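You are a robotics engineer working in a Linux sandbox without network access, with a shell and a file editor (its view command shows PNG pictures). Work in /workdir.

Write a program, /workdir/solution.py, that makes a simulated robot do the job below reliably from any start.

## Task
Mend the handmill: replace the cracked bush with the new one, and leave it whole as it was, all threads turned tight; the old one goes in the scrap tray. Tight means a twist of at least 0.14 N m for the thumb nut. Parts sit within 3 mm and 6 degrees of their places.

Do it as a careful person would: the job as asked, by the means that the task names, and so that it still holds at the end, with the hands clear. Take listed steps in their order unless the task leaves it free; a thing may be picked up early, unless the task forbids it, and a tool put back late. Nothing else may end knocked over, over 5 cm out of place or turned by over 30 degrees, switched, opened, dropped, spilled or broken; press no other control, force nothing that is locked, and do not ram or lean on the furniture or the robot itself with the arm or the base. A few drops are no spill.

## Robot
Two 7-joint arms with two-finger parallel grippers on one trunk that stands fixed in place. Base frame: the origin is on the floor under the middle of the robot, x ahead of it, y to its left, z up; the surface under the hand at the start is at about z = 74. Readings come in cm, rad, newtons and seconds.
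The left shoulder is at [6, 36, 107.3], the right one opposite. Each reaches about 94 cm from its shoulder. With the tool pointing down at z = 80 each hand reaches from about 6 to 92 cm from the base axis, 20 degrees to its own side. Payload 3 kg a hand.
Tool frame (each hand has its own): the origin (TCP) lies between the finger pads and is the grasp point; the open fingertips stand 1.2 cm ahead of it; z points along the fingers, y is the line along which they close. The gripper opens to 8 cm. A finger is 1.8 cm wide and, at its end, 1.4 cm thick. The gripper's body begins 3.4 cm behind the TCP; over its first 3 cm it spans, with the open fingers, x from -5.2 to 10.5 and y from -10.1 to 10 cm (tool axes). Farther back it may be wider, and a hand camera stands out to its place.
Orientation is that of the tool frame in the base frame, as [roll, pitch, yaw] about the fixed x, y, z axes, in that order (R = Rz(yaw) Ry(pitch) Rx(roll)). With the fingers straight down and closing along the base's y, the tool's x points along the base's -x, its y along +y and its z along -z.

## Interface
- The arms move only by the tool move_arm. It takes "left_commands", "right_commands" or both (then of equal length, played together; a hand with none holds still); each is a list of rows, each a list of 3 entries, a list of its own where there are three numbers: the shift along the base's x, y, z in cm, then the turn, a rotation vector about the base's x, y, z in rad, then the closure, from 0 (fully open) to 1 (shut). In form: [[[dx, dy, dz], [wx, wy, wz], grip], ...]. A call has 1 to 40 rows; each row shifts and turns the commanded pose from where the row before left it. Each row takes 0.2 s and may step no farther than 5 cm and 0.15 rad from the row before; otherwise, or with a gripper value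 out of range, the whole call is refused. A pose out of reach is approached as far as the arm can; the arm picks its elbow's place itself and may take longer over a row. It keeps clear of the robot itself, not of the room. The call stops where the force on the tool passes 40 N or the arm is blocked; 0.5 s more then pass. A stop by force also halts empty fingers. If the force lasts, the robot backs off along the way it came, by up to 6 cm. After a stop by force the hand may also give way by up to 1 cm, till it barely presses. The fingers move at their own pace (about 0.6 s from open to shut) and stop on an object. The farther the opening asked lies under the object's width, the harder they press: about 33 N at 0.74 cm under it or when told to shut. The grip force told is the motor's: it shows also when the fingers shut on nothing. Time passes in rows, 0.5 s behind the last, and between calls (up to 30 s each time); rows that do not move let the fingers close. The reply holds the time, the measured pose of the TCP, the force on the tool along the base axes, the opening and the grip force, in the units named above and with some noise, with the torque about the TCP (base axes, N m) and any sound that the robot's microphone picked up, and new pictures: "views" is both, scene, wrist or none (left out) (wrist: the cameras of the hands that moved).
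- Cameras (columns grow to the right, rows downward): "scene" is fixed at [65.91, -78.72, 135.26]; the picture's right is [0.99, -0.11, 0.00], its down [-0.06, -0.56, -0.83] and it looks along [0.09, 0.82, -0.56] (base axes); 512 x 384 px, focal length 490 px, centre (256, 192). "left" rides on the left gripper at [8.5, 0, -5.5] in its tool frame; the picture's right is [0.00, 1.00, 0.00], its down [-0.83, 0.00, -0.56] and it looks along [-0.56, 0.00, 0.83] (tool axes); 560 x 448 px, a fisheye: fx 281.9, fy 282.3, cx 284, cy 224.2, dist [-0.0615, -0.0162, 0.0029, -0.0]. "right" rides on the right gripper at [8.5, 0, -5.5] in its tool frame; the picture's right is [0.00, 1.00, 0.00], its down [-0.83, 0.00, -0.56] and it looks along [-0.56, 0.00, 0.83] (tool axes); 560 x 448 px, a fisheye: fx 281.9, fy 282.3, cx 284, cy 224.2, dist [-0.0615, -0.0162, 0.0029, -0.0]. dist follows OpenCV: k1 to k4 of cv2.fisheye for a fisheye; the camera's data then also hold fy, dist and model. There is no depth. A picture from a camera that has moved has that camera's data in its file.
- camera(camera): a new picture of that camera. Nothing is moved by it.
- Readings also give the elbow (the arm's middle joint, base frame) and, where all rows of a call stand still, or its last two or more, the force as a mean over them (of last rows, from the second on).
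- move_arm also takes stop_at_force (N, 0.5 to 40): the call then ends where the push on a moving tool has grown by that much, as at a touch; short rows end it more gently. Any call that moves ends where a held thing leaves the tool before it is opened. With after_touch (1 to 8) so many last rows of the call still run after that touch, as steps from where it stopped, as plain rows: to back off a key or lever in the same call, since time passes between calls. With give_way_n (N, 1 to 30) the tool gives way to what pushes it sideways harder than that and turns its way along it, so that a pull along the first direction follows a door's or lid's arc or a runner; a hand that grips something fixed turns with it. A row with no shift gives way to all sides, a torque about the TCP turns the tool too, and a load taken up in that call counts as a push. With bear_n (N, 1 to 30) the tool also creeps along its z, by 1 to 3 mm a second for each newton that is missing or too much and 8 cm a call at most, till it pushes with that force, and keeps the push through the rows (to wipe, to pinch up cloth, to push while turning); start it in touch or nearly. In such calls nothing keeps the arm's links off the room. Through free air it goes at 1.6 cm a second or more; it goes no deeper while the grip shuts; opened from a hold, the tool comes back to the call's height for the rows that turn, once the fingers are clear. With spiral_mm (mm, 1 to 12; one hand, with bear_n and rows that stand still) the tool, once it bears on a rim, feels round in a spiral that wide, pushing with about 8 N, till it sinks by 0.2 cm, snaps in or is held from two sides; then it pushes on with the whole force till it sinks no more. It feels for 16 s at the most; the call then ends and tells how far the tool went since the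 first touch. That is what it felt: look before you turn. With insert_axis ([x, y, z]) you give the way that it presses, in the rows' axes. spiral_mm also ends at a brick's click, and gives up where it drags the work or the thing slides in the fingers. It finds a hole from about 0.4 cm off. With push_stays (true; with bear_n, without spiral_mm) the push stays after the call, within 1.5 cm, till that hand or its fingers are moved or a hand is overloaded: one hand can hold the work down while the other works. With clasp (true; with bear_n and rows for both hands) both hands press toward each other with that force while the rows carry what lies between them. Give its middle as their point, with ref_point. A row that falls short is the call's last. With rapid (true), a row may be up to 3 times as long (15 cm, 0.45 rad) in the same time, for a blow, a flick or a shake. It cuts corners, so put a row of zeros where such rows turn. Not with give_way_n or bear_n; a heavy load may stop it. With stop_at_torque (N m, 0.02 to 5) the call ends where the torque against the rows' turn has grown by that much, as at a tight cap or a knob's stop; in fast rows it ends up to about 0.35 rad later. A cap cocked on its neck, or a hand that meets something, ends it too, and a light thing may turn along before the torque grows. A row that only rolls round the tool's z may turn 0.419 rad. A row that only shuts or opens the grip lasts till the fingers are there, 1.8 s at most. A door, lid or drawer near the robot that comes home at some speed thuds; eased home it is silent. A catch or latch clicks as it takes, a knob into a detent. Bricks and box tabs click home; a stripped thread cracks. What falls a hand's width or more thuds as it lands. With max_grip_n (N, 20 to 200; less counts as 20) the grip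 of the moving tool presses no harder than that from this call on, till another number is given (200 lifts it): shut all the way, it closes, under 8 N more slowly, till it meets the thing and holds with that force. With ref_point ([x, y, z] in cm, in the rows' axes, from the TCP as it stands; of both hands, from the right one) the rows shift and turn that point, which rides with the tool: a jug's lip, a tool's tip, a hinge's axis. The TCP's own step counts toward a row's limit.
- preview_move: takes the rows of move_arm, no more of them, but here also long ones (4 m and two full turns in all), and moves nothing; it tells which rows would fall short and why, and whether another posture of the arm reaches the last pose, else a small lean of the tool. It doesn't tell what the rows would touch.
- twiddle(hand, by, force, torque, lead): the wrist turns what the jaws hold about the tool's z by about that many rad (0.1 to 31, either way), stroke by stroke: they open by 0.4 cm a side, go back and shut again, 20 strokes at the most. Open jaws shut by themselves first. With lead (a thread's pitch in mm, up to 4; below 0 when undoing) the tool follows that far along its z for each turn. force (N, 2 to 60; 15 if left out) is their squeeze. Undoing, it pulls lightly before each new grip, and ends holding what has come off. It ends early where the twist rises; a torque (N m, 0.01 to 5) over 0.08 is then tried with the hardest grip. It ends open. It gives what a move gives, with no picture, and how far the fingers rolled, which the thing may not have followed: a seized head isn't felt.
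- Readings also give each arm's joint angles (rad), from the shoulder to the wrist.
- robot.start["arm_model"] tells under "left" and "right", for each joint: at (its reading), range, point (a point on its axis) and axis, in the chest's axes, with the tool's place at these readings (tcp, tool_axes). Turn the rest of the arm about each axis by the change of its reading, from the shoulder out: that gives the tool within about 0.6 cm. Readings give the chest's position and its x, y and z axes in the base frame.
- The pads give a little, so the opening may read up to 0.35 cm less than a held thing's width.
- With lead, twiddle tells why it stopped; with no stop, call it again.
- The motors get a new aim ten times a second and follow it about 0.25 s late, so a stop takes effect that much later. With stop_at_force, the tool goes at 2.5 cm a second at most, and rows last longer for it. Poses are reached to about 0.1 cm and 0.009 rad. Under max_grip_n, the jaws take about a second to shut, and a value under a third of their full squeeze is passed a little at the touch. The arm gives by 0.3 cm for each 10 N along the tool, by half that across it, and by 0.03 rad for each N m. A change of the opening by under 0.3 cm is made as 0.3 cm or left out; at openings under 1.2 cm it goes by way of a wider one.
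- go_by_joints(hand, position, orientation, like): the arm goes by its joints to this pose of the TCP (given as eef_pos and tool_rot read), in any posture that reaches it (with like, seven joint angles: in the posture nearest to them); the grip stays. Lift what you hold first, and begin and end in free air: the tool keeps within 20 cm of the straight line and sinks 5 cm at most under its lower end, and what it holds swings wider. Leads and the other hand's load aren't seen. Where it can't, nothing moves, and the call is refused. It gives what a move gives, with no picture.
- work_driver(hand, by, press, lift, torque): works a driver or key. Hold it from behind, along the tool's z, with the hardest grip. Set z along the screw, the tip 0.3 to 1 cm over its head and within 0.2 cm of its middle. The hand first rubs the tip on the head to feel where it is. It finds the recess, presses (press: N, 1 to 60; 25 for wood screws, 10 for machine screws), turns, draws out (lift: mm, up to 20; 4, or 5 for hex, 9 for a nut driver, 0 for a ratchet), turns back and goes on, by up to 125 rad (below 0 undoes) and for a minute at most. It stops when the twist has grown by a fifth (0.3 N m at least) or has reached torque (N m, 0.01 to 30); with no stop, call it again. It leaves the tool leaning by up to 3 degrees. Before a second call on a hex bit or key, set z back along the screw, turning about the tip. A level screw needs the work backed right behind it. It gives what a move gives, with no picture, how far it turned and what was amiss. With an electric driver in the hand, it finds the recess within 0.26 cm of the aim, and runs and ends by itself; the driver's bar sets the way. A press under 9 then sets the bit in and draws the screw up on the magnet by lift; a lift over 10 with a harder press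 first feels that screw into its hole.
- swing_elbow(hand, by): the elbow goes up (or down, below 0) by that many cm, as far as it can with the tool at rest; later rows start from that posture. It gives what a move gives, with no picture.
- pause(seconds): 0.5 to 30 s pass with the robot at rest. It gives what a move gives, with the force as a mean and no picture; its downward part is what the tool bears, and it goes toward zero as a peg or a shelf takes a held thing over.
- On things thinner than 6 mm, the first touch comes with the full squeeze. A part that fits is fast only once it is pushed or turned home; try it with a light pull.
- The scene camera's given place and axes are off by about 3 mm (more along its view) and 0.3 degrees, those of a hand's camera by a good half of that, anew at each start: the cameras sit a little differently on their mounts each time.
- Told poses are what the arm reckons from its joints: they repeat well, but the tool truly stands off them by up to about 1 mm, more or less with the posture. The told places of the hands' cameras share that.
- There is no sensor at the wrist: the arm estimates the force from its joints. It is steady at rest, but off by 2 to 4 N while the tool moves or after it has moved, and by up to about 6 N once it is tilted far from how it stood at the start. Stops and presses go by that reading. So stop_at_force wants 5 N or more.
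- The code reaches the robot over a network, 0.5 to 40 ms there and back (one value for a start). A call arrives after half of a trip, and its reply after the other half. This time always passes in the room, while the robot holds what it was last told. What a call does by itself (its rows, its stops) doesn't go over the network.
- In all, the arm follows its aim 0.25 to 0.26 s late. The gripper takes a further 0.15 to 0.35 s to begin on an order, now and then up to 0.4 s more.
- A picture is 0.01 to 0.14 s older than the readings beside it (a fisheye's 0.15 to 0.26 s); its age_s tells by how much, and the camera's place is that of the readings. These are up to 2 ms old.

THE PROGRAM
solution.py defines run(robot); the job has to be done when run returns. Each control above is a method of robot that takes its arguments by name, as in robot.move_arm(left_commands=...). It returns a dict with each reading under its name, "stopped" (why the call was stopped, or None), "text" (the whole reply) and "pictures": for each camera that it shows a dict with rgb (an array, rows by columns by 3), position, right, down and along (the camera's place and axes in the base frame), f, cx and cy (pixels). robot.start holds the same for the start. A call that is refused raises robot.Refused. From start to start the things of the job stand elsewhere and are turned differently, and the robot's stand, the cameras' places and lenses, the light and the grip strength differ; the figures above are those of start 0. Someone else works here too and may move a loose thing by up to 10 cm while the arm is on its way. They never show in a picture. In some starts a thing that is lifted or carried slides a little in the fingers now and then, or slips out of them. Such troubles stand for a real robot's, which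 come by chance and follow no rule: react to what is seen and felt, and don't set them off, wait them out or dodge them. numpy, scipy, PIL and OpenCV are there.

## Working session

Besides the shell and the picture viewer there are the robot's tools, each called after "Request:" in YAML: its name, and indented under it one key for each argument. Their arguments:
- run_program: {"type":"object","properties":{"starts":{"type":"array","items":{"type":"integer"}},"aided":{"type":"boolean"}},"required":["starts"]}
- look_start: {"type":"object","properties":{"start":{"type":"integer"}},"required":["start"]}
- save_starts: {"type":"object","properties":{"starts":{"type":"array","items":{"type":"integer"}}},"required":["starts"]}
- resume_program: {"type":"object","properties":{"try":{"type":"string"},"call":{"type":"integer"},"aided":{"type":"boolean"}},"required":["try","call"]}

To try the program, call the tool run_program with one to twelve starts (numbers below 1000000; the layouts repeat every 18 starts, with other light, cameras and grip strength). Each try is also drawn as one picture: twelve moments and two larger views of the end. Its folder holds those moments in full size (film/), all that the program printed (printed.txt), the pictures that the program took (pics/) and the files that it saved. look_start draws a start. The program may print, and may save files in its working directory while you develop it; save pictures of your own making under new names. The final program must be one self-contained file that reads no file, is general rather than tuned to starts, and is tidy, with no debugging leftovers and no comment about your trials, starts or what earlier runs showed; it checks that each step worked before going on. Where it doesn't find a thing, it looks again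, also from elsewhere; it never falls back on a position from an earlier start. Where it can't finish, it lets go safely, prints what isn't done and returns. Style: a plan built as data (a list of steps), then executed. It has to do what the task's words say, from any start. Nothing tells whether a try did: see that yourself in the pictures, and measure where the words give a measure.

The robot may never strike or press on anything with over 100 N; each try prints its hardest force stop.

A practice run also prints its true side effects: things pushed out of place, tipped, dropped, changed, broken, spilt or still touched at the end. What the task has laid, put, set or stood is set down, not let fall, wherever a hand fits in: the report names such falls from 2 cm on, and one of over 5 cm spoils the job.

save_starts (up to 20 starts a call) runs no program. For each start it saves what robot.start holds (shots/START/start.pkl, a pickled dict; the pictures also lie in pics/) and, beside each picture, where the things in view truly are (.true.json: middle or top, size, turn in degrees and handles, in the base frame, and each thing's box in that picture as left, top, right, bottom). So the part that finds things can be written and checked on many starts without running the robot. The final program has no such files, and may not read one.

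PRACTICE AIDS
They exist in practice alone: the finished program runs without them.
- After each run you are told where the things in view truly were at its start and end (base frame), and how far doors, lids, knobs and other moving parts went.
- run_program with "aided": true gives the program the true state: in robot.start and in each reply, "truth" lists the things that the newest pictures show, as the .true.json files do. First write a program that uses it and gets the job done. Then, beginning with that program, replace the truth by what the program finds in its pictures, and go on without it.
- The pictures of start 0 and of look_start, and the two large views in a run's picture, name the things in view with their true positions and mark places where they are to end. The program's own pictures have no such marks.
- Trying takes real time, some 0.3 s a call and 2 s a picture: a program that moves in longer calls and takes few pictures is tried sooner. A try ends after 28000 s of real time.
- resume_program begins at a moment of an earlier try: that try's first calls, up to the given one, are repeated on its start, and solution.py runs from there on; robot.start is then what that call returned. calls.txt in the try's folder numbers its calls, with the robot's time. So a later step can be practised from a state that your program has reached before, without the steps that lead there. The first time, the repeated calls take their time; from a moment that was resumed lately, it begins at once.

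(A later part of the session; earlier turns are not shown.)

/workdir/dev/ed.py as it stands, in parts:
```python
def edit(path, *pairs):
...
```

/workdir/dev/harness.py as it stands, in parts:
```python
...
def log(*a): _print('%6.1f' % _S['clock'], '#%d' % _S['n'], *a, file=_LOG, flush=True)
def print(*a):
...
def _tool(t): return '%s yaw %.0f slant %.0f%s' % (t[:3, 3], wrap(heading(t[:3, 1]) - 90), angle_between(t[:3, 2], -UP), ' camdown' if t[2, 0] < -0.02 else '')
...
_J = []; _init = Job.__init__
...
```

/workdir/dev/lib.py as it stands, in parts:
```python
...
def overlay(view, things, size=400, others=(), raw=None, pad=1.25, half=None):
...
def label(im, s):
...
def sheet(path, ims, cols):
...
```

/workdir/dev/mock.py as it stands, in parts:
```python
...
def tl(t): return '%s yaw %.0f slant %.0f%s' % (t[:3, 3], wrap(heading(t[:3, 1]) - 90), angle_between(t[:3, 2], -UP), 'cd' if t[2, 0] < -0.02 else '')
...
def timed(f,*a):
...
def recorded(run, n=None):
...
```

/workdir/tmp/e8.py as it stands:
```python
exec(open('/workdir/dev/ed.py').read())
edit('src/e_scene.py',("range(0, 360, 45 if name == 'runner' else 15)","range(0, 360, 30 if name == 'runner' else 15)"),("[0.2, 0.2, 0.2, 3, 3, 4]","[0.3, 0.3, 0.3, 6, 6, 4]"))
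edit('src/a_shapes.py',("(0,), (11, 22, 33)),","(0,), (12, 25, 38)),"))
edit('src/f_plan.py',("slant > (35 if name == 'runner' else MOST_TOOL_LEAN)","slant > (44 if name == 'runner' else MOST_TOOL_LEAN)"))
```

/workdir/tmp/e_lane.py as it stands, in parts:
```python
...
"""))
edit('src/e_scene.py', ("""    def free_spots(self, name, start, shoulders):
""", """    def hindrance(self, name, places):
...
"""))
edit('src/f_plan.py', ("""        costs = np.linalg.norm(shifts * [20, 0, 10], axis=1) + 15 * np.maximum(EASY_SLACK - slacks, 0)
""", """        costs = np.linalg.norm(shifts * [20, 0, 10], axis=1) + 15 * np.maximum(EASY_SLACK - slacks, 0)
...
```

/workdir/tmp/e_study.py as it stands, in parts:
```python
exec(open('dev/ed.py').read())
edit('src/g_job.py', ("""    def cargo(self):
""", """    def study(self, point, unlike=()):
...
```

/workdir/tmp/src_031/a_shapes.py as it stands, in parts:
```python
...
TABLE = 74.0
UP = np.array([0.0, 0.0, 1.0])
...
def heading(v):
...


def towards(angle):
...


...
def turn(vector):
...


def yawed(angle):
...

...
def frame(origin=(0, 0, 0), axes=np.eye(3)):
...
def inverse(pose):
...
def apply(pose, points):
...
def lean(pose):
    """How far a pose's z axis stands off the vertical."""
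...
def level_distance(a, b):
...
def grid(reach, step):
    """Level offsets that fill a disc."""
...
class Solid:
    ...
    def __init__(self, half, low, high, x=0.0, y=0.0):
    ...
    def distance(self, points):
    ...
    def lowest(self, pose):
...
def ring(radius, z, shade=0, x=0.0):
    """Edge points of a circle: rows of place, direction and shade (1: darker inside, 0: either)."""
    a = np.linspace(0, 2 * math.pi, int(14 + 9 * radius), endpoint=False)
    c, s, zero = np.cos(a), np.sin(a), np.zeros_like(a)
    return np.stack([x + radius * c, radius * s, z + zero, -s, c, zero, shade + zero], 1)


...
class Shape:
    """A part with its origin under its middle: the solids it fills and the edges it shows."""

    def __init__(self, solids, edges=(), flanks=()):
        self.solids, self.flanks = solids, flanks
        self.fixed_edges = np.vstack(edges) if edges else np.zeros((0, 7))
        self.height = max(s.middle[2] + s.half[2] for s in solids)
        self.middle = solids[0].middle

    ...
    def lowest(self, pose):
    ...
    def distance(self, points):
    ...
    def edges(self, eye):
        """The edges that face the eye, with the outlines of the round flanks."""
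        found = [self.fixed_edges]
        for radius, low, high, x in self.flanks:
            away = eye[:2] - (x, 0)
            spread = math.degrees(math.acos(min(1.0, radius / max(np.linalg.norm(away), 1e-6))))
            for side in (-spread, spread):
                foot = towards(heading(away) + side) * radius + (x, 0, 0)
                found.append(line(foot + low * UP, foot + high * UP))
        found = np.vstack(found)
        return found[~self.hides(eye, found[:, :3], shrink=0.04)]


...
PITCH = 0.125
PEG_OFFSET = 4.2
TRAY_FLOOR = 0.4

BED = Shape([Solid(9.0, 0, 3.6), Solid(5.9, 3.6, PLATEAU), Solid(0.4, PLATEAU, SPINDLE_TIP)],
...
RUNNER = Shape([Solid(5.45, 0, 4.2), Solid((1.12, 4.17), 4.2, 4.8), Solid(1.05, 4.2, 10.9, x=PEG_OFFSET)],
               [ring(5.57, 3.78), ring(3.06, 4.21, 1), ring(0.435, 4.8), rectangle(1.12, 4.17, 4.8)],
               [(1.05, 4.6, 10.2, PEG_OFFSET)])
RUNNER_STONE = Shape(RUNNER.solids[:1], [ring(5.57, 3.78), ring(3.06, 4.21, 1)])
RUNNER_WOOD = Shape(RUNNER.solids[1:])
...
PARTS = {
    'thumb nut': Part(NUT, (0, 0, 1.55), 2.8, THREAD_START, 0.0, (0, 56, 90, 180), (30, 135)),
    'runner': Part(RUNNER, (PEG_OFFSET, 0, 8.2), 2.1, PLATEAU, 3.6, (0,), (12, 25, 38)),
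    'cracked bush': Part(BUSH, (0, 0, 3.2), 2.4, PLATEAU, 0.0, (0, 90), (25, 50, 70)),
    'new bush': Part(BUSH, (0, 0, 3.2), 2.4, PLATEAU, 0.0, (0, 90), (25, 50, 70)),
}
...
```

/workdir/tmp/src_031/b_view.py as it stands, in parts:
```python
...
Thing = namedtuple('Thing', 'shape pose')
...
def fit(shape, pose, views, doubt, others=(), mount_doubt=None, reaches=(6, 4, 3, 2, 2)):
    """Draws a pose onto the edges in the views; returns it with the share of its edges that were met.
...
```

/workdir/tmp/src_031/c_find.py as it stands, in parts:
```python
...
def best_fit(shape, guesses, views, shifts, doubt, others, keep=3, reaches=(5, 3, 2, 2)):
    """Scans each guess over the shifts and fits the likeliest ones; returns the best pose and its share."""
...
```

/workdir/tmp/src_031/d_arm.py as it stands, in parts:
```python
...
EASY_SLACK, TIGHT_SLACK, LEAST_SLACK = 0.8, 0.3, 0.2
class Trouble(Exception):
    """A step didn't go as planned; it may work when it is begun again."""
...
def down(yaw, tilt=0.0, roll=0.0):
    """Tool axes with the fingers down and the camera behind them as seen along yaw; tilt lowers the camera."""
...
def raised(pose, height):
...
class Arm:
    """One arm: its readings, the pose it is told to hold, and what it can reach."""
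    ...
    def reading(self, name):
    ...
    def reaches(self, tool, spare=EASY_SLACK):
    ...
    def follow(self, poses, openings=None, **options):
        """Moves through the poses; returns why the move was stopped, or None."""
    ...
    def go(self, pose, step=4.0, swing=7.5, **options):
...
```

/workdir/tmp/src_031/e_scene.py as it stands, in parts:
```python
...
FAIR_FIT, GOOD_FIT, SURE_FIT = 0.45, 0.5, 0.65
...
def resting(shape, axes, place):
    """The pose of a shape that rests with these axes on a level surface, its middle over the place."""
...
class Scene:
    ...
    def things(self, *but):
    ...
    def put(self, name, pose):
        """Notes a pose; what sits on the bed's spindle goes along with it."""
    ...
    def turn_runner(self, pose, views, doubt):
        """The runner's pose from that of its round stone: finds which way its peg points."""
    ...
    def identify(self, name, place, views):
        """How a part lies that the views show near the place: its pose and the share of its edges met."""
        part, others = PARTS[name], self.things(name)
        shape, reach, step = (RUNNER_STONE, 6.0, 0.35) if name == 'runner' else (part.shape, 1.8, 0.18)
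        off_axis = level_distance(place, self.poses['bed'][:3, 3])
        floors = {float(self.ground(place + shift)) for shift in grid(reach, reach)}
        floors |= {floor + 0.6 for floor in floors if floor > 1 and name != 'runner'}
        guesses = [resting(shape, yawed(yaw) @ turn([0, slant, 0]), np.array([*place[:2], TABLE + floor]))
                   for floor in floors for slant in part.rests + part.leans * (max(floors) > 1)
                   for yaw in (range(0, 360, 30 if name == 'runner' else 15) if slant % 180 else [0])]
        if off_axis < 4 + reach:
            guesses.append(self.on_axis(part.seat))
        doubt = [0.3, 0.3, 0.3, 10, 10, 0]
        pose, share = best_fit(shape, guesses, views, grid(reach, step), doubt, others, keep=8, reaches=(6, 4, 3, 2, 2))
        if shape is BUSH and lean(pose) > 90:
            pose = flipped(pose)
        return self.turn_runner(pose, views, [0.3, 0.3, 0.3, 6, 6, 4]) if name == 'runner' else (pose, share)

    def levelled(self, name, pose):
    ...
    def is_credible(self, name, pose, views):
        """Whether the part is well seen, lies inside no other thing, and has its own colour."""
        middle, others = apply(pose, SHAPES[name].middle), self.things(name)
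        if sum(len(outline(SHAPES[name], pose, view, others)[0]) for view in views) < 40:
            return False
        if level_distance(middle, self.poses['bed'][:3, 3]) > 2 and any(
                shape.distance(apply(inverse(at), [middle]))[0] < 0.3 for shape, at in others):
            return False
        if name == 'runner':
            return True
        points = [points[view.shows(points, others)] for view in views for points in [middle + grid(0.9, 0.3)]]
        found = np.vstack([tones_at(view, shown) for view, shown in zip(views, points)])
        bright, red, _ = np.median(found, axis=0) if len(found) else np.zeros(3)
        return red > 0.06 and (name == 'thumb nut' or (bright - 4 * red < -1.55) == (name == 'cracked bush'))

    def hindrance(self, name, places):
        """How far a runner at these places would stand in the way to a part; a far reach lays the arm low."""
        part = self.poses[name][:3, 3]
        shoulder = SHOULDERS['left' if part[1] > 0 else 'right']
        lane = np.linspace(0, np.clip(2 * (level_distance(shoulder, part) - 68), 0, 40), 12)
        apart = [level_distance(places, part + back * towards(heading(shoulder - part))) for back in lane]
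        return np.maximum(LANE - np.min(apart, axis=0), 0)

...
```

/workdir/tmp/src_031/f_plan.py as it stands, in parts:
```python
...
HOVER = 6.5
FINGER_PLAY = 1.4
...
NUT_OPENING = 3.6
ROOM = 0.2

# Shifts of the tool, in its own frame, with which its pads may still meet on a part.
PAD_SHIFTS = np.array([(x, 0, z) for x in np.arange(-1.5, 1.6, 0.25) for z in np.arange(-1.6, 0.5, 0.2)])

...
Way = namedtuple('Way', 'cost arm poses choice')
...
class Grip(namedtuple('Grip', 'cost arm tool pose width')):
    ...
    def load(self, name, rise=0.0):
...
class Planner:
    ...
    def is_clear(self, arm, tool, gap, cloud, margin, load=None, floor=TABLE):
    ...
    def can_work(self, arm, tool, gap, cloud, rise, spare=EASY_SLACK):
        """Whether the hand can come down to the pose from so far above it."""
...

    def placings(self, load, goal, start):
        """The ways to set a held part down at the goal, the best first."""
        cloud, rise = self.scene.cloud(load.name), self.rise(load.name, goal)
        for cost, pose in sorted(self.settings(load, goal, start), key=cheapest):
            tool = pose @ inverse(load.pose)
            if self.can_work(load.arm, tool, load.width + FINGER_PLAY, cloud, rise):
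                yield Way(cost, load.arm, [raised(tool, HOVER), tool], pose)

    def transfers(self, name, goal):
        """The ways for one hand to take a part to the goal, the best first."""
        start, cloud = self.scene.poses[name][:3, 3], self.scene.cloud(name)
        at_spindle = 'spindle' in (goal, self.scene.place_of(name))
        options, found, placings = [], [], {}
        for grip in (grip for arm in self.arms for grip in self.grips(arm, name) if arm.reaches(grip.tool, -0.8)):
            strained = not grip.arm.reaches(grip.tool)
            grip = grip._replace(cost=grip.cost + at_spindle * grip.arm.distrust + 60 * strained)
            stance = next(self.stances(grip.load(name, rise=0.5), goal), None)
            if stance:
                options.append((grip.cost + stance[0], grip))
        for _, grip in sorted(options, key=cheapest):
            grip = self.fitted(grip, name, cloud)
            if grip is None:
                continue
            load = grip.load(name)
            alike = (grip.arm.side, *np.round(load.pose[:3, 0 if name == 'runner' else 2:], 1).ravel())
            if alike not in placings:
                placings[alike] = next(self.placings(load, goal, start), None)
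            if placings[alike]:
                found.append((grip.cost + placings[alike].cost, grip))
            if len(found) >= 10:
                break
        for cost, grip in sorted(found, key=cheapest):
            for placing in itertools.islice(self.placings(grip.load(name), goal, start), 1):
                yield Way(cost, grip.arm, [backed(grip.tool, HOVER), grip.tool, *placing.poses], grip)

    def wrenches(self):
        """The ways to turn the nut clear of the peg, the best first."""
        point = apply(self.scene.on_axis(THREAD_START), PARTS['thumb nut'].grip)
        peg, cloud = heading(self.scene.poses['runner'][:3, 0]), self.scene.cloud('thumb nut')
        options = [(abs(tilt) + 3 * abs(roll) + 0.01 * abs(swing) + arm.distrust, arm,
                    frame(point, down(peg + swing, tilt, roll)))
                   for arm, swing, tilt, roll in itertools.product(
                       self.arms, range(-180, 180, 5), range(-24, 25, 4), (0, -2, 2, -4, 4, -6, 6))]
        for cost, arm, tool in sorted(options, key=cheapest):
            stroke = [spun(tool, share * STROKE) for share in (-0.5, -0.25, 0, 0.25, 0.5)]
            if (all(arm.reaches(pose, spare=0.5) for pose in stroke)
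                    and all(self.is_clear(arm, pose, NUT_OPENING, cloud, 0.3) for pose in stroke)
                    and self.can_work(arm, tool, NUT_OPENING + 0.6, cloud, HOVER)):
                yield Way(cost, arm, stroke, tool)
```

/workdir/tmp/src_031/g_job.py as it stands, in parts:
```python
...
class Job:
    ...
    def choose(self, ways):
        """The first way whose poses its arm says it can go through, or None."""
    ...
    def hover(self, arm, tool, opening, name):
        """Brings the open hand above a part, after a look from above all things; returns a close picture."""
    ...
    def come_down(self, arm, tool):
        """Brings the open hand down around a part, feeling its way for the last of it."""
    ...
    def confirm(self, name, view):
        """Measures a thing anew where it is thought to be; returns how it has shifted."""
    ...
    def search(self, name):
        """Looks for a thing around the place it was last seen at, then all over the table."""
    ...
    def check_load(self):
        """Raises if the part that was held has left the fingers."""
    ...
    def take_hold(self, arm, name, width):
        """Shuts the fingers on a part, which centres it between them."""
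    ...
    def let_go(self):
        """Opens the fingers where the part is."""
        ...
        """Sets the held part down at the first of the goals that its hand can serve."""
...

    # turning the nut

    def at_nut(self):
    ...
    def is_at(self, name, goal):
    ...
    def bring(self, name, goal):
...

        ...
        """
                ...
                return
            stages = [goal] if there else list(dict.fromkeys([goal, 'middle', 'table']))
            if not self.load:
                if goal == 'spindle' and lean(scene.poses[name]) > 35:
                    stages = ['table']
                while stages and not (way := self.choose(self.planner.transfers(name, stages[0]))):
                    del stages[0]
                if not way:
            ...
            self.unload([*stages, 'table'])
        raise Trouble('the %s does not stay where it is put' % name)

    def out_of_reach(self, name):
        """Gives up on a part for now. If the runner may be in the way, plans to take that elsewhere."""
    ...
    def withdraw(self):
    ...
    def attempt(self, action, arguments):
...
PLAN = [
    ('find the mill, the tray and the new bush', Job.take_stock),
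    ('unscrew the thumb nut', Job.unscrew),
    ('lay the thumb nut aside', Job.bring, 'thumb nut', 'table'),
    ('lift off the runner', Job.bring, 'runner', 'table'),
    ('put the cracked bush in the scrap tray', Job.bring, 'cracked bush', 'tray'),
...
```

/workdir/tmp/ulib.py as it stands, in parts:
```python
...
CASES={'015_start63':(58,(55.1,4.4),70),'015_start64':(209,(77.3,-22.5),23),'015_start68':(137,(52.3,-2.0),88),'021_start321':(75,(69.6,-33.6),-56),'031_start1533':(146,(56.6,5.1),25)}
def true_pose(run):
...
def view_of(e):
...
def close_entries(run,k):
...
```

View /workdir/tmp/u.png

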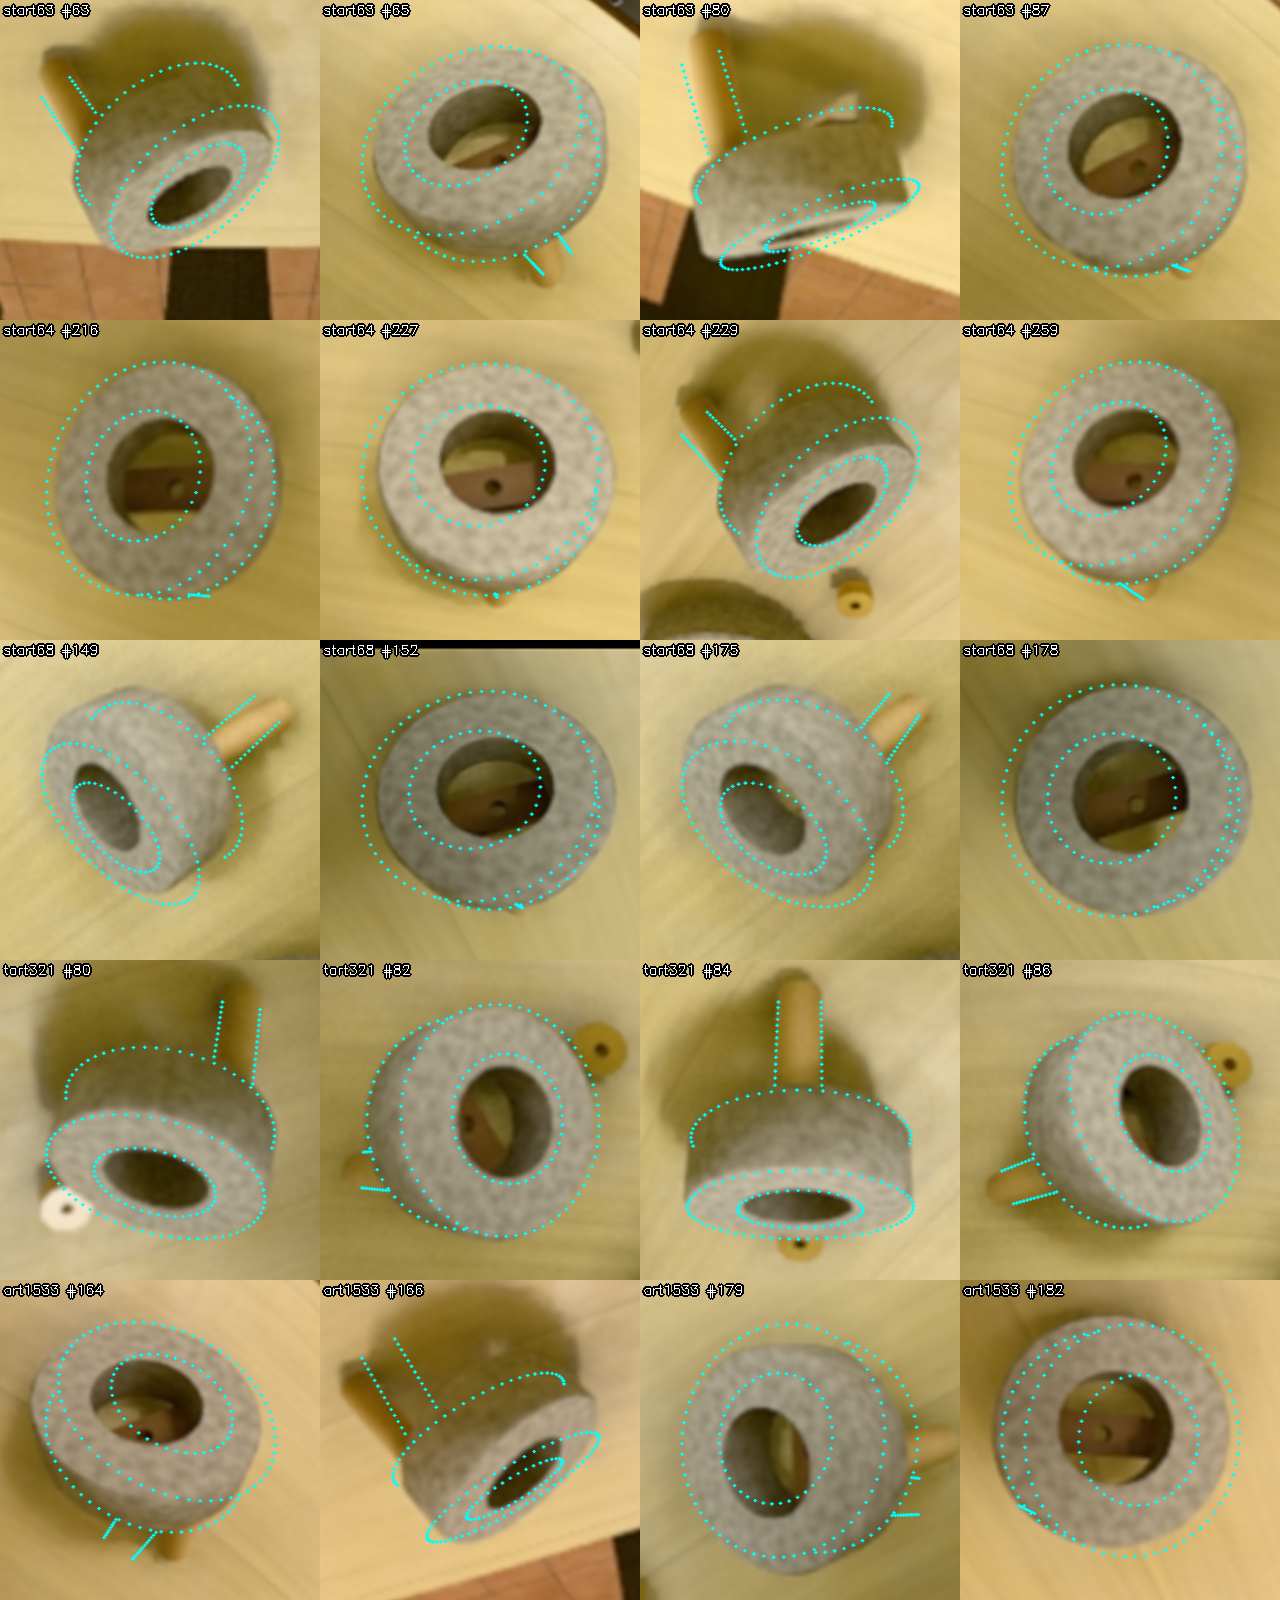

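```bash
cd /workdir && cat > tmp/u3.py <<'EOF'
exec(open('/workdir/tmp/ulib.py').read())
def mk(ro=5.5,zo=0,ri=2.65,rt=5.57,zt=3.78):
    return Shape(RUNNER.solids,[ring(ro,zo),ring(ri,0,1),ring(rt,zt),ring(0.435,4.2)][:3],[(1.05,4.6,10.2,PEG_OFFSET),(5.55,0.4,3.6,0)])
data={}
for run in CASES:
    vs=[view_of(e) for e in close_entries(run,8) if np.abs(e['mount']).sum()>0]
    if len(vs)<2: vs=[view_of(e) for e in close_entries(run,5)]
    p=true_pose(run)
    gs=[frame(p[:3,3],yawed(dy)@p[:3,:3])@frame(axes=yawed(r)) for dy in (-15,0,15) for r in (-12,0,12)]
    p,q=best_fit(mk(),gs,vs,grid(1.5,0.3),[.3,.3,.3,6,6,10],(),keep=4,reaches=(6,4,3,2,2)); data[run]=(vs,p)
    print(run,len(vs),'q%.2f'%q,'lean %.1f'%lean(p),apply(p,[0,0,5.45]),apply(p,[4.2,0,8]),'low %.2f'%RUNNER.lowest(p),'roll %.1f'%np.degrees(np.arcsin(p[2,1]/np.sin(np.radians(lean(p))))))
for key,vals in dict(ro=(5.35,5.45,5.52,5.58,5.65),zo=(0,0.1,0.25,0.4),ri=(2.5,2.57,2.64,2.7,2.78)).items():
    print(key,[(v,round(np.mean([fit(mk(**{key:v}),p,vs,[.3,.3,.3,4,4,4],reaches=(3,2,2))[1] for vs,p in data.values()]),3)) for v in vals])
EOF
python3 tmp/u3.py
```

```text
015_start63 3 q0.58 lean 141.3 [55.16  4.58 76.05] [57.3   8.97 76.63] low 73.62 roll 12.6
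015_start64 6 q0.57 lean 142.3 [ 77.37 -22.45  76.12] [ 82.05 -21.04  76.64] low 73.70 roll 9.4
015_start68 3 q0.52 lean 143.0 [52.27 -1.76 76.13] [52.72  3.11 76.53] low 73.58 roll 14.7
021_start321 8 q0.55 lean 141.9 [ 69.74 -33.72  76.12] [ 72.43 -37.8   76.71] low 73.75 roll 0.1
031_start1533 8 q0.51 lean 141.5 [56.67  5.22 76.12] [60.84  7.77 76.62] low 73.70 roll -17.5
ro [(5.35, np.float64(0.546)), (5.45, np.float64(0.553)), (5.52, np.float64(0.539)), (5.58, np.float64(0.517)), (5.65, np.float64(0.477))]
zo [(0, np.float64(0.544)), (0.1, np.float64(0.54)), (0.25, np.float64(0.512)), (0.4, np.float64(0.487))]
ri [(2.5, np.float64(0.555)), (2.57, np.float64(0.546)), (2.64, np.float64(0.544)), (2.7, np.float64(0.54)), (2.78, np.float64(0.537))]
```

```bash
cd /workdir && sed -i 's/ring(ri,0,1)/ring(ri,0,-1)/; s/def mk(ro=5.5,/def mk(ro=5.45,/' tmp/u3.py && cat >> tmp/u3.py <<'EOF'
ims=[label(overlay(v,[Thing(mk(),p)],size=320,pad=1.3),run[-7:]) for run,(vs,p) in data.items() for v in vs[:2]]
sheet('tmp/u.png',ims[:8],4)
EOF
python3 tmp/u3.py
```

```text
015_start63 3 q0.79 lean 141.5 [55.15  4.56 76.11] [57.31  8.94 76.68] low 73.69 roll 11.3
015_start64 6 q0.81 lean 141.5 [ 77.33 -22.48  76.2 ] [ 81.99 -21.03  76.76] low 73.79 roll 11.9
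015_start68 3 q0.76 lean 141.7 [52.26 -1.82 76.31] [52.63  3.05 76.81] low 73.88 roll 15.4
021_start321 8 q0.78 lean 142.2 [ 69.75 -33.74  76.16] [ 72.44 -37.81  76.72] low 73.79 roll 0.1
031_start1533 8 q0.74 lean 141.2 [56.65  5.21 76.2 ] [59.9   8.84 76.84] low 73.76 roll -0.1
ro [(5.35, np.float64(0.77)), (5.45, np.float64(0.776)), (5.52, np.float64(0.752)), (5.58, np.float64(0.716)), (5.65, np.float64(0.66))]
zo [(0, np.float64(0.776)), (0.1, np.float64(0.766)), (0.25, np.float64(0.725)), (0.4, np.float64(0.72))]
ri [(2.5, np.float64(0.66)), (2.57, np.float64(0.722)), (2.64, np.float64(0.773)), (2.7, np.float64(0.769)), (2.78, np.float64(0.697))]
```

View /workdir/tmp/u.png

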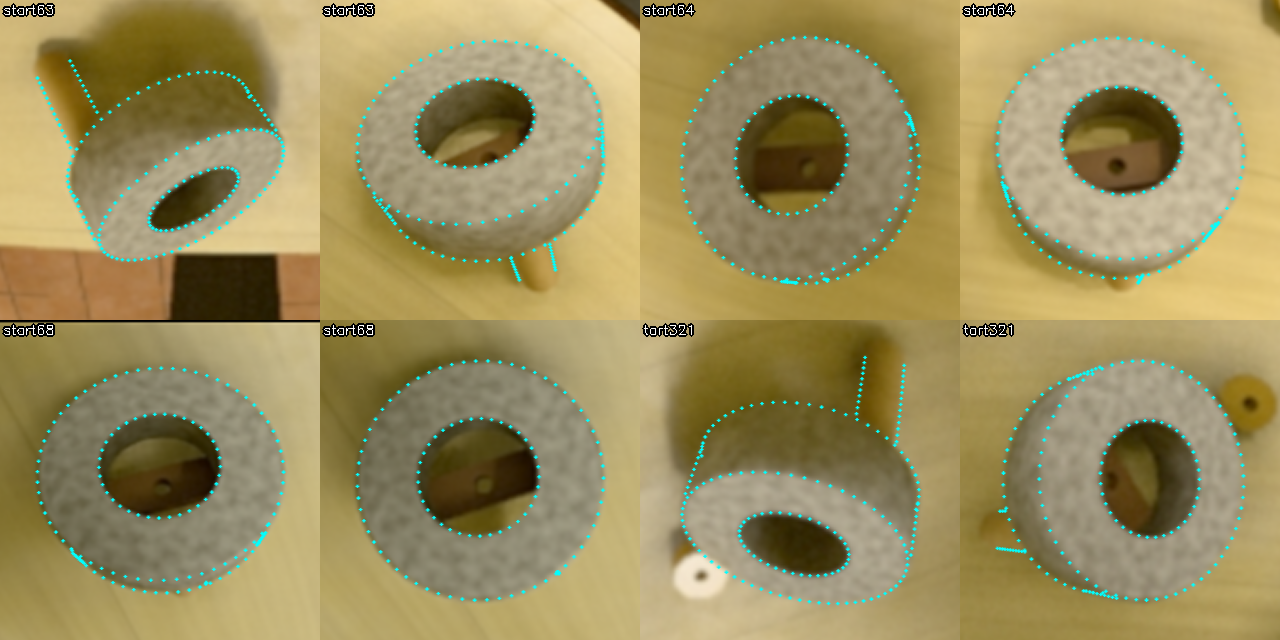

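```bash
cd /workdir && cat > tmp/e_fallen.py <<'EOF'
exec(open('/workdir/dev/ed.py').read())
edit('src/a_shapes.py',
("""    def __init__(self, solids, edges=(), flanks=()):
        self.solids, self.flanks = solids, flanks
""","""    def __init__(self, solids, edges=(), flanks=(), underside=()):
        self.solids, self.flanks, self.underside = solids, flanks, underside
"""),
("""        found = [self.fixed_edges]
""","""        found = [self.fixed_edges, *(self.underside if eye[2] < 0 else ())]
"""),
("(1: darker inside, 0: either)","(1: darker inside from above)"),
("""PEG_OFFSET = 4.2
""","""PEG_OFFSET = 4.2
FALLEN_LEAN = 142.0
"""),
("""               [(1.05, 4.6, 10.2, PEG_OFFSET)])
""","""               [(1.05, 4.6, 10.2, PEG_OFFSET)], [ring(5.43, 0), ring(2.67, 0, -1)])
"""))
edit('src/e_scene.py',
("""        return self.turn_runner(pose, views, [0.3, 0.3, 0.3, 6, 6, 4]) if name == 'runner' else (pose, share)
""","""        if name == 'runner':
            pose, share = self.turn_runner(pose, views, [0.3, 0.3, 0.3, 6, 6, 4])
            if share < SURE_FIT:
                return max((pose, share), self.fallen_runner(place, views), key=lambda found: found[1])
        return pose, share

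    def fallen_runner(self, place, views):
        \"\"\"Fits a runner that lies upside down on its rim and peg, with some of its wood near the place.\"\"\"
        foot = np.array([*place[:2], TABLE - 0.2])
        guesses = [resting(RUNNER, yawed(yaw) @ turn([0, -FALLEN_LEAN, 0]), foot + 3.5 * towards(yaw))
                   for yaw in range(0, 360, 20)]
        return best_fit(RUNNER, guesses, views, grid(6.0, 0.35), [0.3, 0.3, 0.3, 6, 6, 6], self.things('runner'),
                        keep=5, reaches=(6, 4, 3, 2, 2))
"""))
edit('src/f_plan.py',
("""ROOM = 0.2
""","""ROOM = 0.2
PEG_END = np.array([PEG_OFFSET, 0.0, 8.9])
PEG_OPENING = 6.0
"""),
("""    def placings(self, load, goal, start):
        \"\"\"The ways to set a held part down at the goal, the best first.\"\"\"""",
"""    def placings(self, load, goal, start, spare=TIGHT_SLACK):
        \"\"\"The ways to set a held part down at the goal, the best first.\"\"\""""),
("load.width + FINGER_PLAY, cloud, rise):\n                yield Way(cost, load.arm","load.width + FINGER_PLAY, cloud, rise, spare):\n                yield Way(cost, load.arm"),
("next(self.placings(load, goal, start), None)","next(self.placings(load, goal, start, EASY_SLACK), None)"),
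("itertools.islice(self.placings(grip.load(name), goal, start), 1)","itertools.islice(self.placings(grip.load(name), goal, start, EASY_SLACK), 1)"),
("""    def wrenches(self):
""","""    def rightings(self):
        \"\"\"The ways to stand up a fallen runner: lifted by the peg it swings under the fingers, then is laid flat.\"\"\"
        pose, cloud = self.scene.poses['runner'], self.scene.cloud('runner')
        outward, peg = heading(pose[:3, 2]), apply(pose, PEG_END)
        lever = PEG_OFFSET + RUNNER.solids[0].half[0]
        radius, last = math.hypot(lever, PEG_END[2]), math.atan2(lever, PEG_END[2])
        for ahead, (swing, tilt), arm in itertools.product(
                (0, 3, -3, 6, -6), ((0, -44), (0, -38), (0, -50), (180, 28), (180, 24)), self.arms):
            tool = frame(peg, down(outward + swing, tilt))
            rim = np.array([*peg[:2], TABLE]) + ahead * towards(outward)
            arc = [frame(rim + radius * (math.cos(a) * UP - math.sin(a) * towards(outward)), down(outward + swing))
                   for a in np.linspace(0, last, 9)]
            poses = [raised(tool, radius - 1.0), raised(arc[0], 1.0), *arc]
            stood = frame(arc[-1][:3, 3], yawed(outward + 180)) @ frame(-PEG_END)
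            if (self.can_work(arm, tool, PEG_OPENING, self.scene.cloud(), HOVER, TIGHT_SLACK)
                    and RUNNER.distance(apply(inverse(stood), cloud)).min() > 1.0
                    and all(arm.reaches(pose, TIGHT_SLACK) and self.is_clear(arm, pose, PEG_OPENING, cloud, 1.0)
                            for pose in poses)):
                yield Way(0.0, arm, [raised(tool, HOVER), tool, *poses], stood)

    def wrenches(self):
"""))
edit('src/g_job.py',
("""    # turning the nut
""","""    def right_runner(self):
        \"\"\"Stands up a runner that has fallen upside down.\"\"\"
        way = self.choose(self.planner.rightings())
        if way is None:
            return self.out_of_reach('runner')
        arm, (_, tool, *swing) = way.arm, way.poses
        shift = self.confirm('runner', self.hover(arm, tool, PEG_OPENING, 'runner'))
        self.come_down(arm, frame((shift @ tool)[:3, 3], tool[:3, :3]))
        self.take_hold(arm, 'runner', PARTS['runner'].width)
        arm.follow([pose for a, b in itertools.pairwise([arm.aim, *swing]) for pose in arm.way(a, b, 0.8, 4.0)])
        self.check_load()
        self.let_go()
        self.scene.put('runner', way.choice)
        self.scene.missing.add('runner')
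        arm.go(raised(arm.aim, HOVER), step=1.5)
        self.search('runner')

    # turning the nut
"""),
("""            stages = [goal] if there else list(dict.fromkeys([goal, 'middle', 'table']))
            if not self.load:
""","""            stages = [goal] if there else list(dict.fromkeys([goal, 'middle', 'table']))
            if not self.load:
                if name == 'runner' and lean(scene.poses[name]) > 90:
                    self.right_runner()
                    continue
"""),
("""        raise Trouble('the %s does not stay where it is put' % name)
""","""        if not self.is_at(name, goal):
            raise Trouble('the %s does not stay where it is put' % name)
"""))
EOF
python3 tmp/e_fallen.py && cat > tmp/u4.py <<'EOF'
exec(open('/workdir/tmp/ulib.py').read())
for run in CASES:
    j,R,e=recorded(run); sc=j.scene; sc.missing={'runner'}
    es=[e for e in close_entries(run,8)]
    p=true_pose(run); mid=apply(p,[0,0,2.1]); out=towards(CASES[run][2])
    for k,(a,b,d) in enumerate([(0,1,0),(1,2,7),(2,3,9)]):
        vs=[view_of(es[a]),view_of(es[b])]
        (pose,q),t=timed(sc.identify,'runner',mid+d*out+[0.7,-0.5,0],vs)
        print(run,'q%.2f lean %.0f'%(q,lean(pose)),'err',apply(pose,[0,0,5.45])-apply(p,[0,0,5.45]),'head %.0f'%heading(pose[:3,2]),apply(pose,PEG_END),sc.is_credible('runner',pose,vs),'%.1fs'%t)
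    sc.put('runner',pose)
    ws,t=timed(lambda:list(j.planner.rightings()))
    print('    ways',len(ws),[(w.arm.side[0],tl(w.poses[1]).split(']')[1]) for w in ws[:4]],'%.1fs'%t)
EOF
python3 tmp/u4.py
```

```text
015_start63 q0.80 lean 141 err [ 0.05  0.17 -0.09] head 54 [57.72  9.36 76.01] True 9.0s
015_start63 q0.72 lean 142 err [0.03 0.15 0.02] head 54 [57.8   9.29 76.11] True 8.8s
015_start63 q0.74 lean 142 err [0.02 0.12 0.02] head 54 [57.75  9.28 76.08] True 8.5s
    ways 24 [('l', ' yaw 54 slant 44'), ('l', ' yaw 54 slant 38'), ('l', ' yaw 54 slant 50'), ('l', ' yaw -126 slant 28cd')] 1.1s
015_start64 q0.83 lean 141 err [ 0.04  0.03 -0.01] head 7 [ 82.62 -21.17  76.11] True 8.7s
015_start64 q0.81 lean 141 err [ 0.02  0.03 -0.03] head 7 [ 82.58 -21.07  76.05] True 7.7s
015_start64 q0.82 lean 142 err [-0.    0.03 -0.06] head 7 [ 82.53 -21.    75.99] True 3.8s
    ways 0 [] 0.0s
015_start68 q0.68 lean 141 err [-0.07  0.23 -0.04] head 72 [54.72  3.06 76.02] True 3.7s
015_start68 q0.69 lean 141 err [-0.06  0.24 -0.04] head 72 [54.76  3.06 76.03] True 6.8s
015_start68 q0.67 lean 142 err [-0.29  0.24 -0.  ] head 76 [53.14  3.55 76.06] True 8.0s
    ways 20 [('r', ' yaw 76 slant 44'), ('r', ' yaw 76 slant 38'), ('r', ' yaw 76 slant 50'), ('l', ' yaw -104 slant 28cd')] 0.9s
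021_start321 q0.80 lean 142 err [ 0.14 -0.16 -0.06] head -57 [ 72.68 -38.33  76.01] True 4.5s
021_start321 q0.77 lean 142 err [ 0.18 -0.11 -0.04] head -56 [ 74.27 -36.74  75.7 ] True 4.2s
021_start321 q0.71 lean 142 err [ 0.18 -0.11 -0.04] head -56 [ 74.25 -36.77  75.72] True 4.3s
    ways 4 [('r', ' yaw -56 slant 44'), ('r', ' yaw -56 slant 38'), ('r', ' yaw -56 slant 44'), ('r', ' yaw -56 slant 38')] 0.3s
031_start1533 q0.78 lean 141 err [-0.    0.12 -0.13] head 48 [59.67  9.71 75.95] True 5.6s
031_start1533 q0.74 lean 141 err [ 0.08  0.06 -0.08] head 48 [59.29  9.92 75.92] True 8.2s
031_start1533 q0.78 lean 141 err [-0.03  0.15  0.04] head 50 [59.21 10.   76.08] True 8.3s
    ways 20 [('l', ' yaw 50 slant 44'), ('l', ' yaw 50 slant 38'), ('l', ' yaw 50 slant 50'), ('l', ' yaw -130 slant 28cd')] 1.0s
```

```bash
cd /workdir && sed -n '55,63p' runs/015_start63/calls.txt | cut -c1-150; echo; sed -n '73,79p' runs/021_start321/calls.txt | cut -c1-150; echo; sed -n '144,149p' runs/031_start1533/calls.txt | cut -c1-150; sed -n '92,100p' runs/015_start63/log.txt | cut -c1-150; sed -n '105,114p' runs/021_start321/log.txt | cut -c1-150
```

```text
55 217.1 s move_arm
56 220.2 s move_arm
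57 221.3 s move_arm
58 222.5 s move_arm
59 224.8 s move_arm
60 226.4 s move_arm
61 227.3 s move_arm
62 232.9 s move_arm
63 233.8 s move_arm

73 288.6 s move_arm
74 289.8 s move_arm
75 290.9 s move_arm
76 294.2 s move_arm
77 295.5 s move_arm
78 296.4 s move_arm
79 301.9 s move_arm

144 401.0 s move_arm
145 401.1 s preview_move
146 404.7 s move_arm
147 406.6 s move_arm
148 408.1 s move_arm
149 409.1 s move_arm
 222.5 #58      mv r 1  [65.79, 4.39, 95.49] F [-0.2, -1.2, -1.2] Tz -0.11 gap 0.0  
 222.5 #58 INJECTED drop runner [67.18 -1.39 83.69] off axis 13.0
 222.5 #58 >>>     the runner slipped out of the fingers
 222.5 #58 route right to [ 65.91   0.16 101.  ] yaw 31 slant 0 top 101.0 
 224.8 #59      mv r 8  [65.83, 0.17, 101.02] F [-0.2, -0.7, 0.1] Tz 0.07 gap 0.0  
 226.4 #60      mv r 1  [65.83, 0.18, 101.01] F [-0.2, -0.7, 0.1] Tz 0.06 gap 7.92  
 227.3 #61      mv r 2 {'views': 'wrist'} [65.83, 0.18, 101.01] F [-0.2, -0.7, 0.1] Tz 0.06 gap 7.92  
 227.3 #61 route right to [ 65.91   0.16 101.  ] yaw -179 slant 0 top 101.0 
 232.9 #62      mv r 24  [65.83, 0.17, 100.97] F [-0.8, -1.5, -0.2] Tz 0.2 gap 7.92  
 284.8 #72 route right to [ 75.61 -44.48  86.17] yaw -4 slant 24 top 95.5 q [0.25 1.17 0.27] 
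 288.6 #73      mv r 14  [80.85, -28.28, 91.6] F [1.3, -0.1, -0.8] Tz -0.1 gap 3.06  
 289.8 #74      mv r 3  [80.91, -28.33, 96.12] F [1.5, 2.1, -3.3] Tz -0.14 gap 3.06  
 290.9 #75      mv r 1  [80.9, -28.33, 96.1] F [1.4, 2.1, -2.8] Tz -0.1 gap 0.0  
 290.9 #75 INJECTED drop runner [ 78.48 -23.67  84.03] off axis 12.1
 290.9 #75 >>>     the runner slipped out of the fingers
 290.9 #75 route right to [ 78.35 -24.97 101.  ] yaw 9 slant 0 top 101.0 q [0.16 1.08 0.09] 
 294.2 #76      mv r 13  [78.33, -24.96, 101.01] F [1.0, 1.4, -1.5] Tz -0.12 gap 0.0  
 295.5 #77      mv r 1  [78.32, -24.96, 100.95] F [1.0, 1.0, -1.7] Tz -0.08 gap 7.98  
 296.4 #78      mv r 2 {'views': 'wrist'} [78.32, -24.96, 100.96] F [1.0, 0.9, -1.7] Tz -0.07 gap 7.98  
```

```bash
cd /workdir && cat > tmp/e_fallen2.py <<'EOF'
exec(open('/workdir/dev/ed.py').read())
edit('src/e_scene.py',
("""        return best_fit(RUNNER, guesses, views, grid(6.0, 0.35), [0.3, 0.3, 0.3, 6, 6, 6], self.things('runner'),
                        keep=5, reaches=(6, 4, 3, 2, 2))
""","""        pose, share = best_fit(RUNNER, guesses, views, grid(6.0, 0.35), [0.3, 0.3, 0.3, 6, 6, 6],
                               self.things('runner'), keep=5, reaches=(6, 4, 3, 2, 2))
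        return pose @ frame(axes=yawed(heading(pose[2, :3]))), share
"""))
EOF
python3 tmp/e_fallen2.py
cat > dev/mkrestore.py <<'EOF'
# writes tmp/restore.py: a practice scenario that restores the job's knowledge at the moment of a recorded fall
exec(open('/workdir/dev/mock.py').read())
import base64, zlib
CASES={'015_start63':(58,222.5,3),'015_start68':(137,359.4,None),'021_start321':(75,290.9,3),'031_start1533':(146,404.7,6),'015_start64':(209,653.6,6)}
S={}
for run,(n,clock,step) in CASES.items():
    R=pickle.load(open('runs/%s/rec.pkl'%run,'rb')); rec=R['rec']
    e=[r for r in rec if r['n']>n][0]
    yaw=[heading(r['poses']['runner'][:3,0]) for r in rec if 'new bush' in r['poses'] and 'runner' in r['poses']][0]
    mounts={r['side']:r['mount'] for r in rec if r['n']<=e['n']}
    step=6 if level_distance(e['poses']['new bush'][:3,3],e['poses']['bed'][:3,3])<1 else 3
    S[clock]=dict(poses=e['poses'],yaw=yaw,mounts=mounts,room=R['room'],fence=R['fence'],step=step); print(run,step,yaw,mounts)
blob=base64.b64encode(zlib.compress(pickle.dumps(S))).decode()
open('tmp/restore.py','w').write('''
import base64, zlib
_STATES = pickle.loads(zlib.decompress(base64.b64decode(%r)))
def scenario(robot):
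    s = _STATES[min(_STATES, key=lambda c: abs(c - robot.start['clock']))]
    job = Job(robot); sc = job.scene
    sc.poses, sc.missing, sc.runner_yaw, sc.room, sc.fence = dict(s['poses']), {'runner'}, s['yaw'], s['room'].astype(float), s['fence'].astype(float)
    job.astray.add('runner')
    for arm in job.arms:
        arm.opening = round(arm.gap, 1); arm.easy_posture = np.array([0.0, -0.35, 0, 2.4, 0, 1.05, 0])
        if np.abs(s['mounts'].get(arm.side, 0)).sum() > 0: arm.mount[:] = s['mounts'][arm.side]; arm.distrust = 0.0
        if np.allclose(arm.aim, arm.home, atol=0.3): arm.aim = arm.home
    title, action, *arguments = PLAN[s['step']]
    print('    ', title); print('Done' if job.attempt(action, arguments) else 'Not done'); job.withdraw()
_f = Arm.follow
def _f2(s, poses, openings=None, **o):
    if _J[0].load and len(poses) > 30 and sys._getframe(1).f_code.co_name == 'right_runner' and _WATCH:
        for i in range(0, len(poses), 4):
            r = _f(s, poses[i:i + 4], None, views='both')
            t = _S['truth'].get('runner stone') or {}
            log('SWING', _tool(s.pose), s.gap, s.reading('wrist_force'), t.get('centre'), t.get('tilt'), t.get('handles'))
            if r: return r
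        return None
    return _f(s, poses, openings, **o)
import sys
_WATCH = True
Arm.follow = _f2
''' % blob)
EOF
python3 dev/mkrestore.py && ./build.sh dev tmp/restore.py
```

```text
015_start63 3 38.98712369732113 {'left': array([0., 0., 0., 0., 0., 0.]), 'right': array([ 0.14, -0.07,  0.13,  0.04,  0.09,  0.02])}
015_start68 6 74.07688800990039 {'left': array([0., 0., 0., 0., 0., 0.]), 'right': array([ 0.04, -0.26,  0.19,  0.1 ,  0.02,  0.01])}
021_start321 3 27.314673566312923 {'left': array([0., 0., 0., 0., 0., 0.]), 'right': array([ 0.05,  0.03,  0.41, -0.02,  0.04,  0.03])}
031_start1533 6 113.02529906929699 {'left': array([ 0.15,  0.01, -0.16,  0.01,  0.05,  0.03]), 'right': array([ 0.08,  0.  , -0.07,  0.  ,  0.04,  0.01])}
015_start64 6 31.448618598339372 {'left': array([ 0.08,  0.08,  0.06, -0.05,  0.03,  0.01]), 'right': array([-0.05, -0.05,  0.7 , -0.04, -0.01,  0.01])}
1993 solution.py
```

Request:
resume_program:
  try: "015_start63"
  call: 58
  aided: true

```text
start 63: the program ran to its end; ended at 376 s after 66 calls; force stops 0; side effects: none; picture: runs/032_start63/film.png
truly, at the start (base frame, cm): bed stone middle [75.6, -11.3, 79.6], turned -111.0 degrees; new bush middle [82.9, -28.3, 75.8], turned -155.0 degrees; runner stone middle [75.6, -11.3, 84.5], turned 39.0 degrees; thumb nut middle [75.6, -11.3, 84.9], turned -111.0 degrees; cracked bush middle [75.6, -11.3, 80.8], turned -111.0 degrees; scrap tray top [80.4, 16.6, 74.4], turned -85.0 degrees; scrap tray middle [80.4, 16.6, 75.1], turned -85.0 degrees
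truly, at the end (base frame, cm): bed stone middle [75.6, -11.3, 79.6], turned -111.0 degrees; new bush middle [82.9, -28.3, 75.8], turned -155.0 degrees; runner stone middle [58.0, 9.0, 79.4], turned -116.0 degrees; thumb nut middle [63.8, -31.1, 75.0], turned -39.0 degrees; cracked bush middle [75.6, -11.3, 80.8], turned -111.0 degrees; scrap tray top [80.4, 16.6, 74.4], turned -85.0 degrees
369 Done
```

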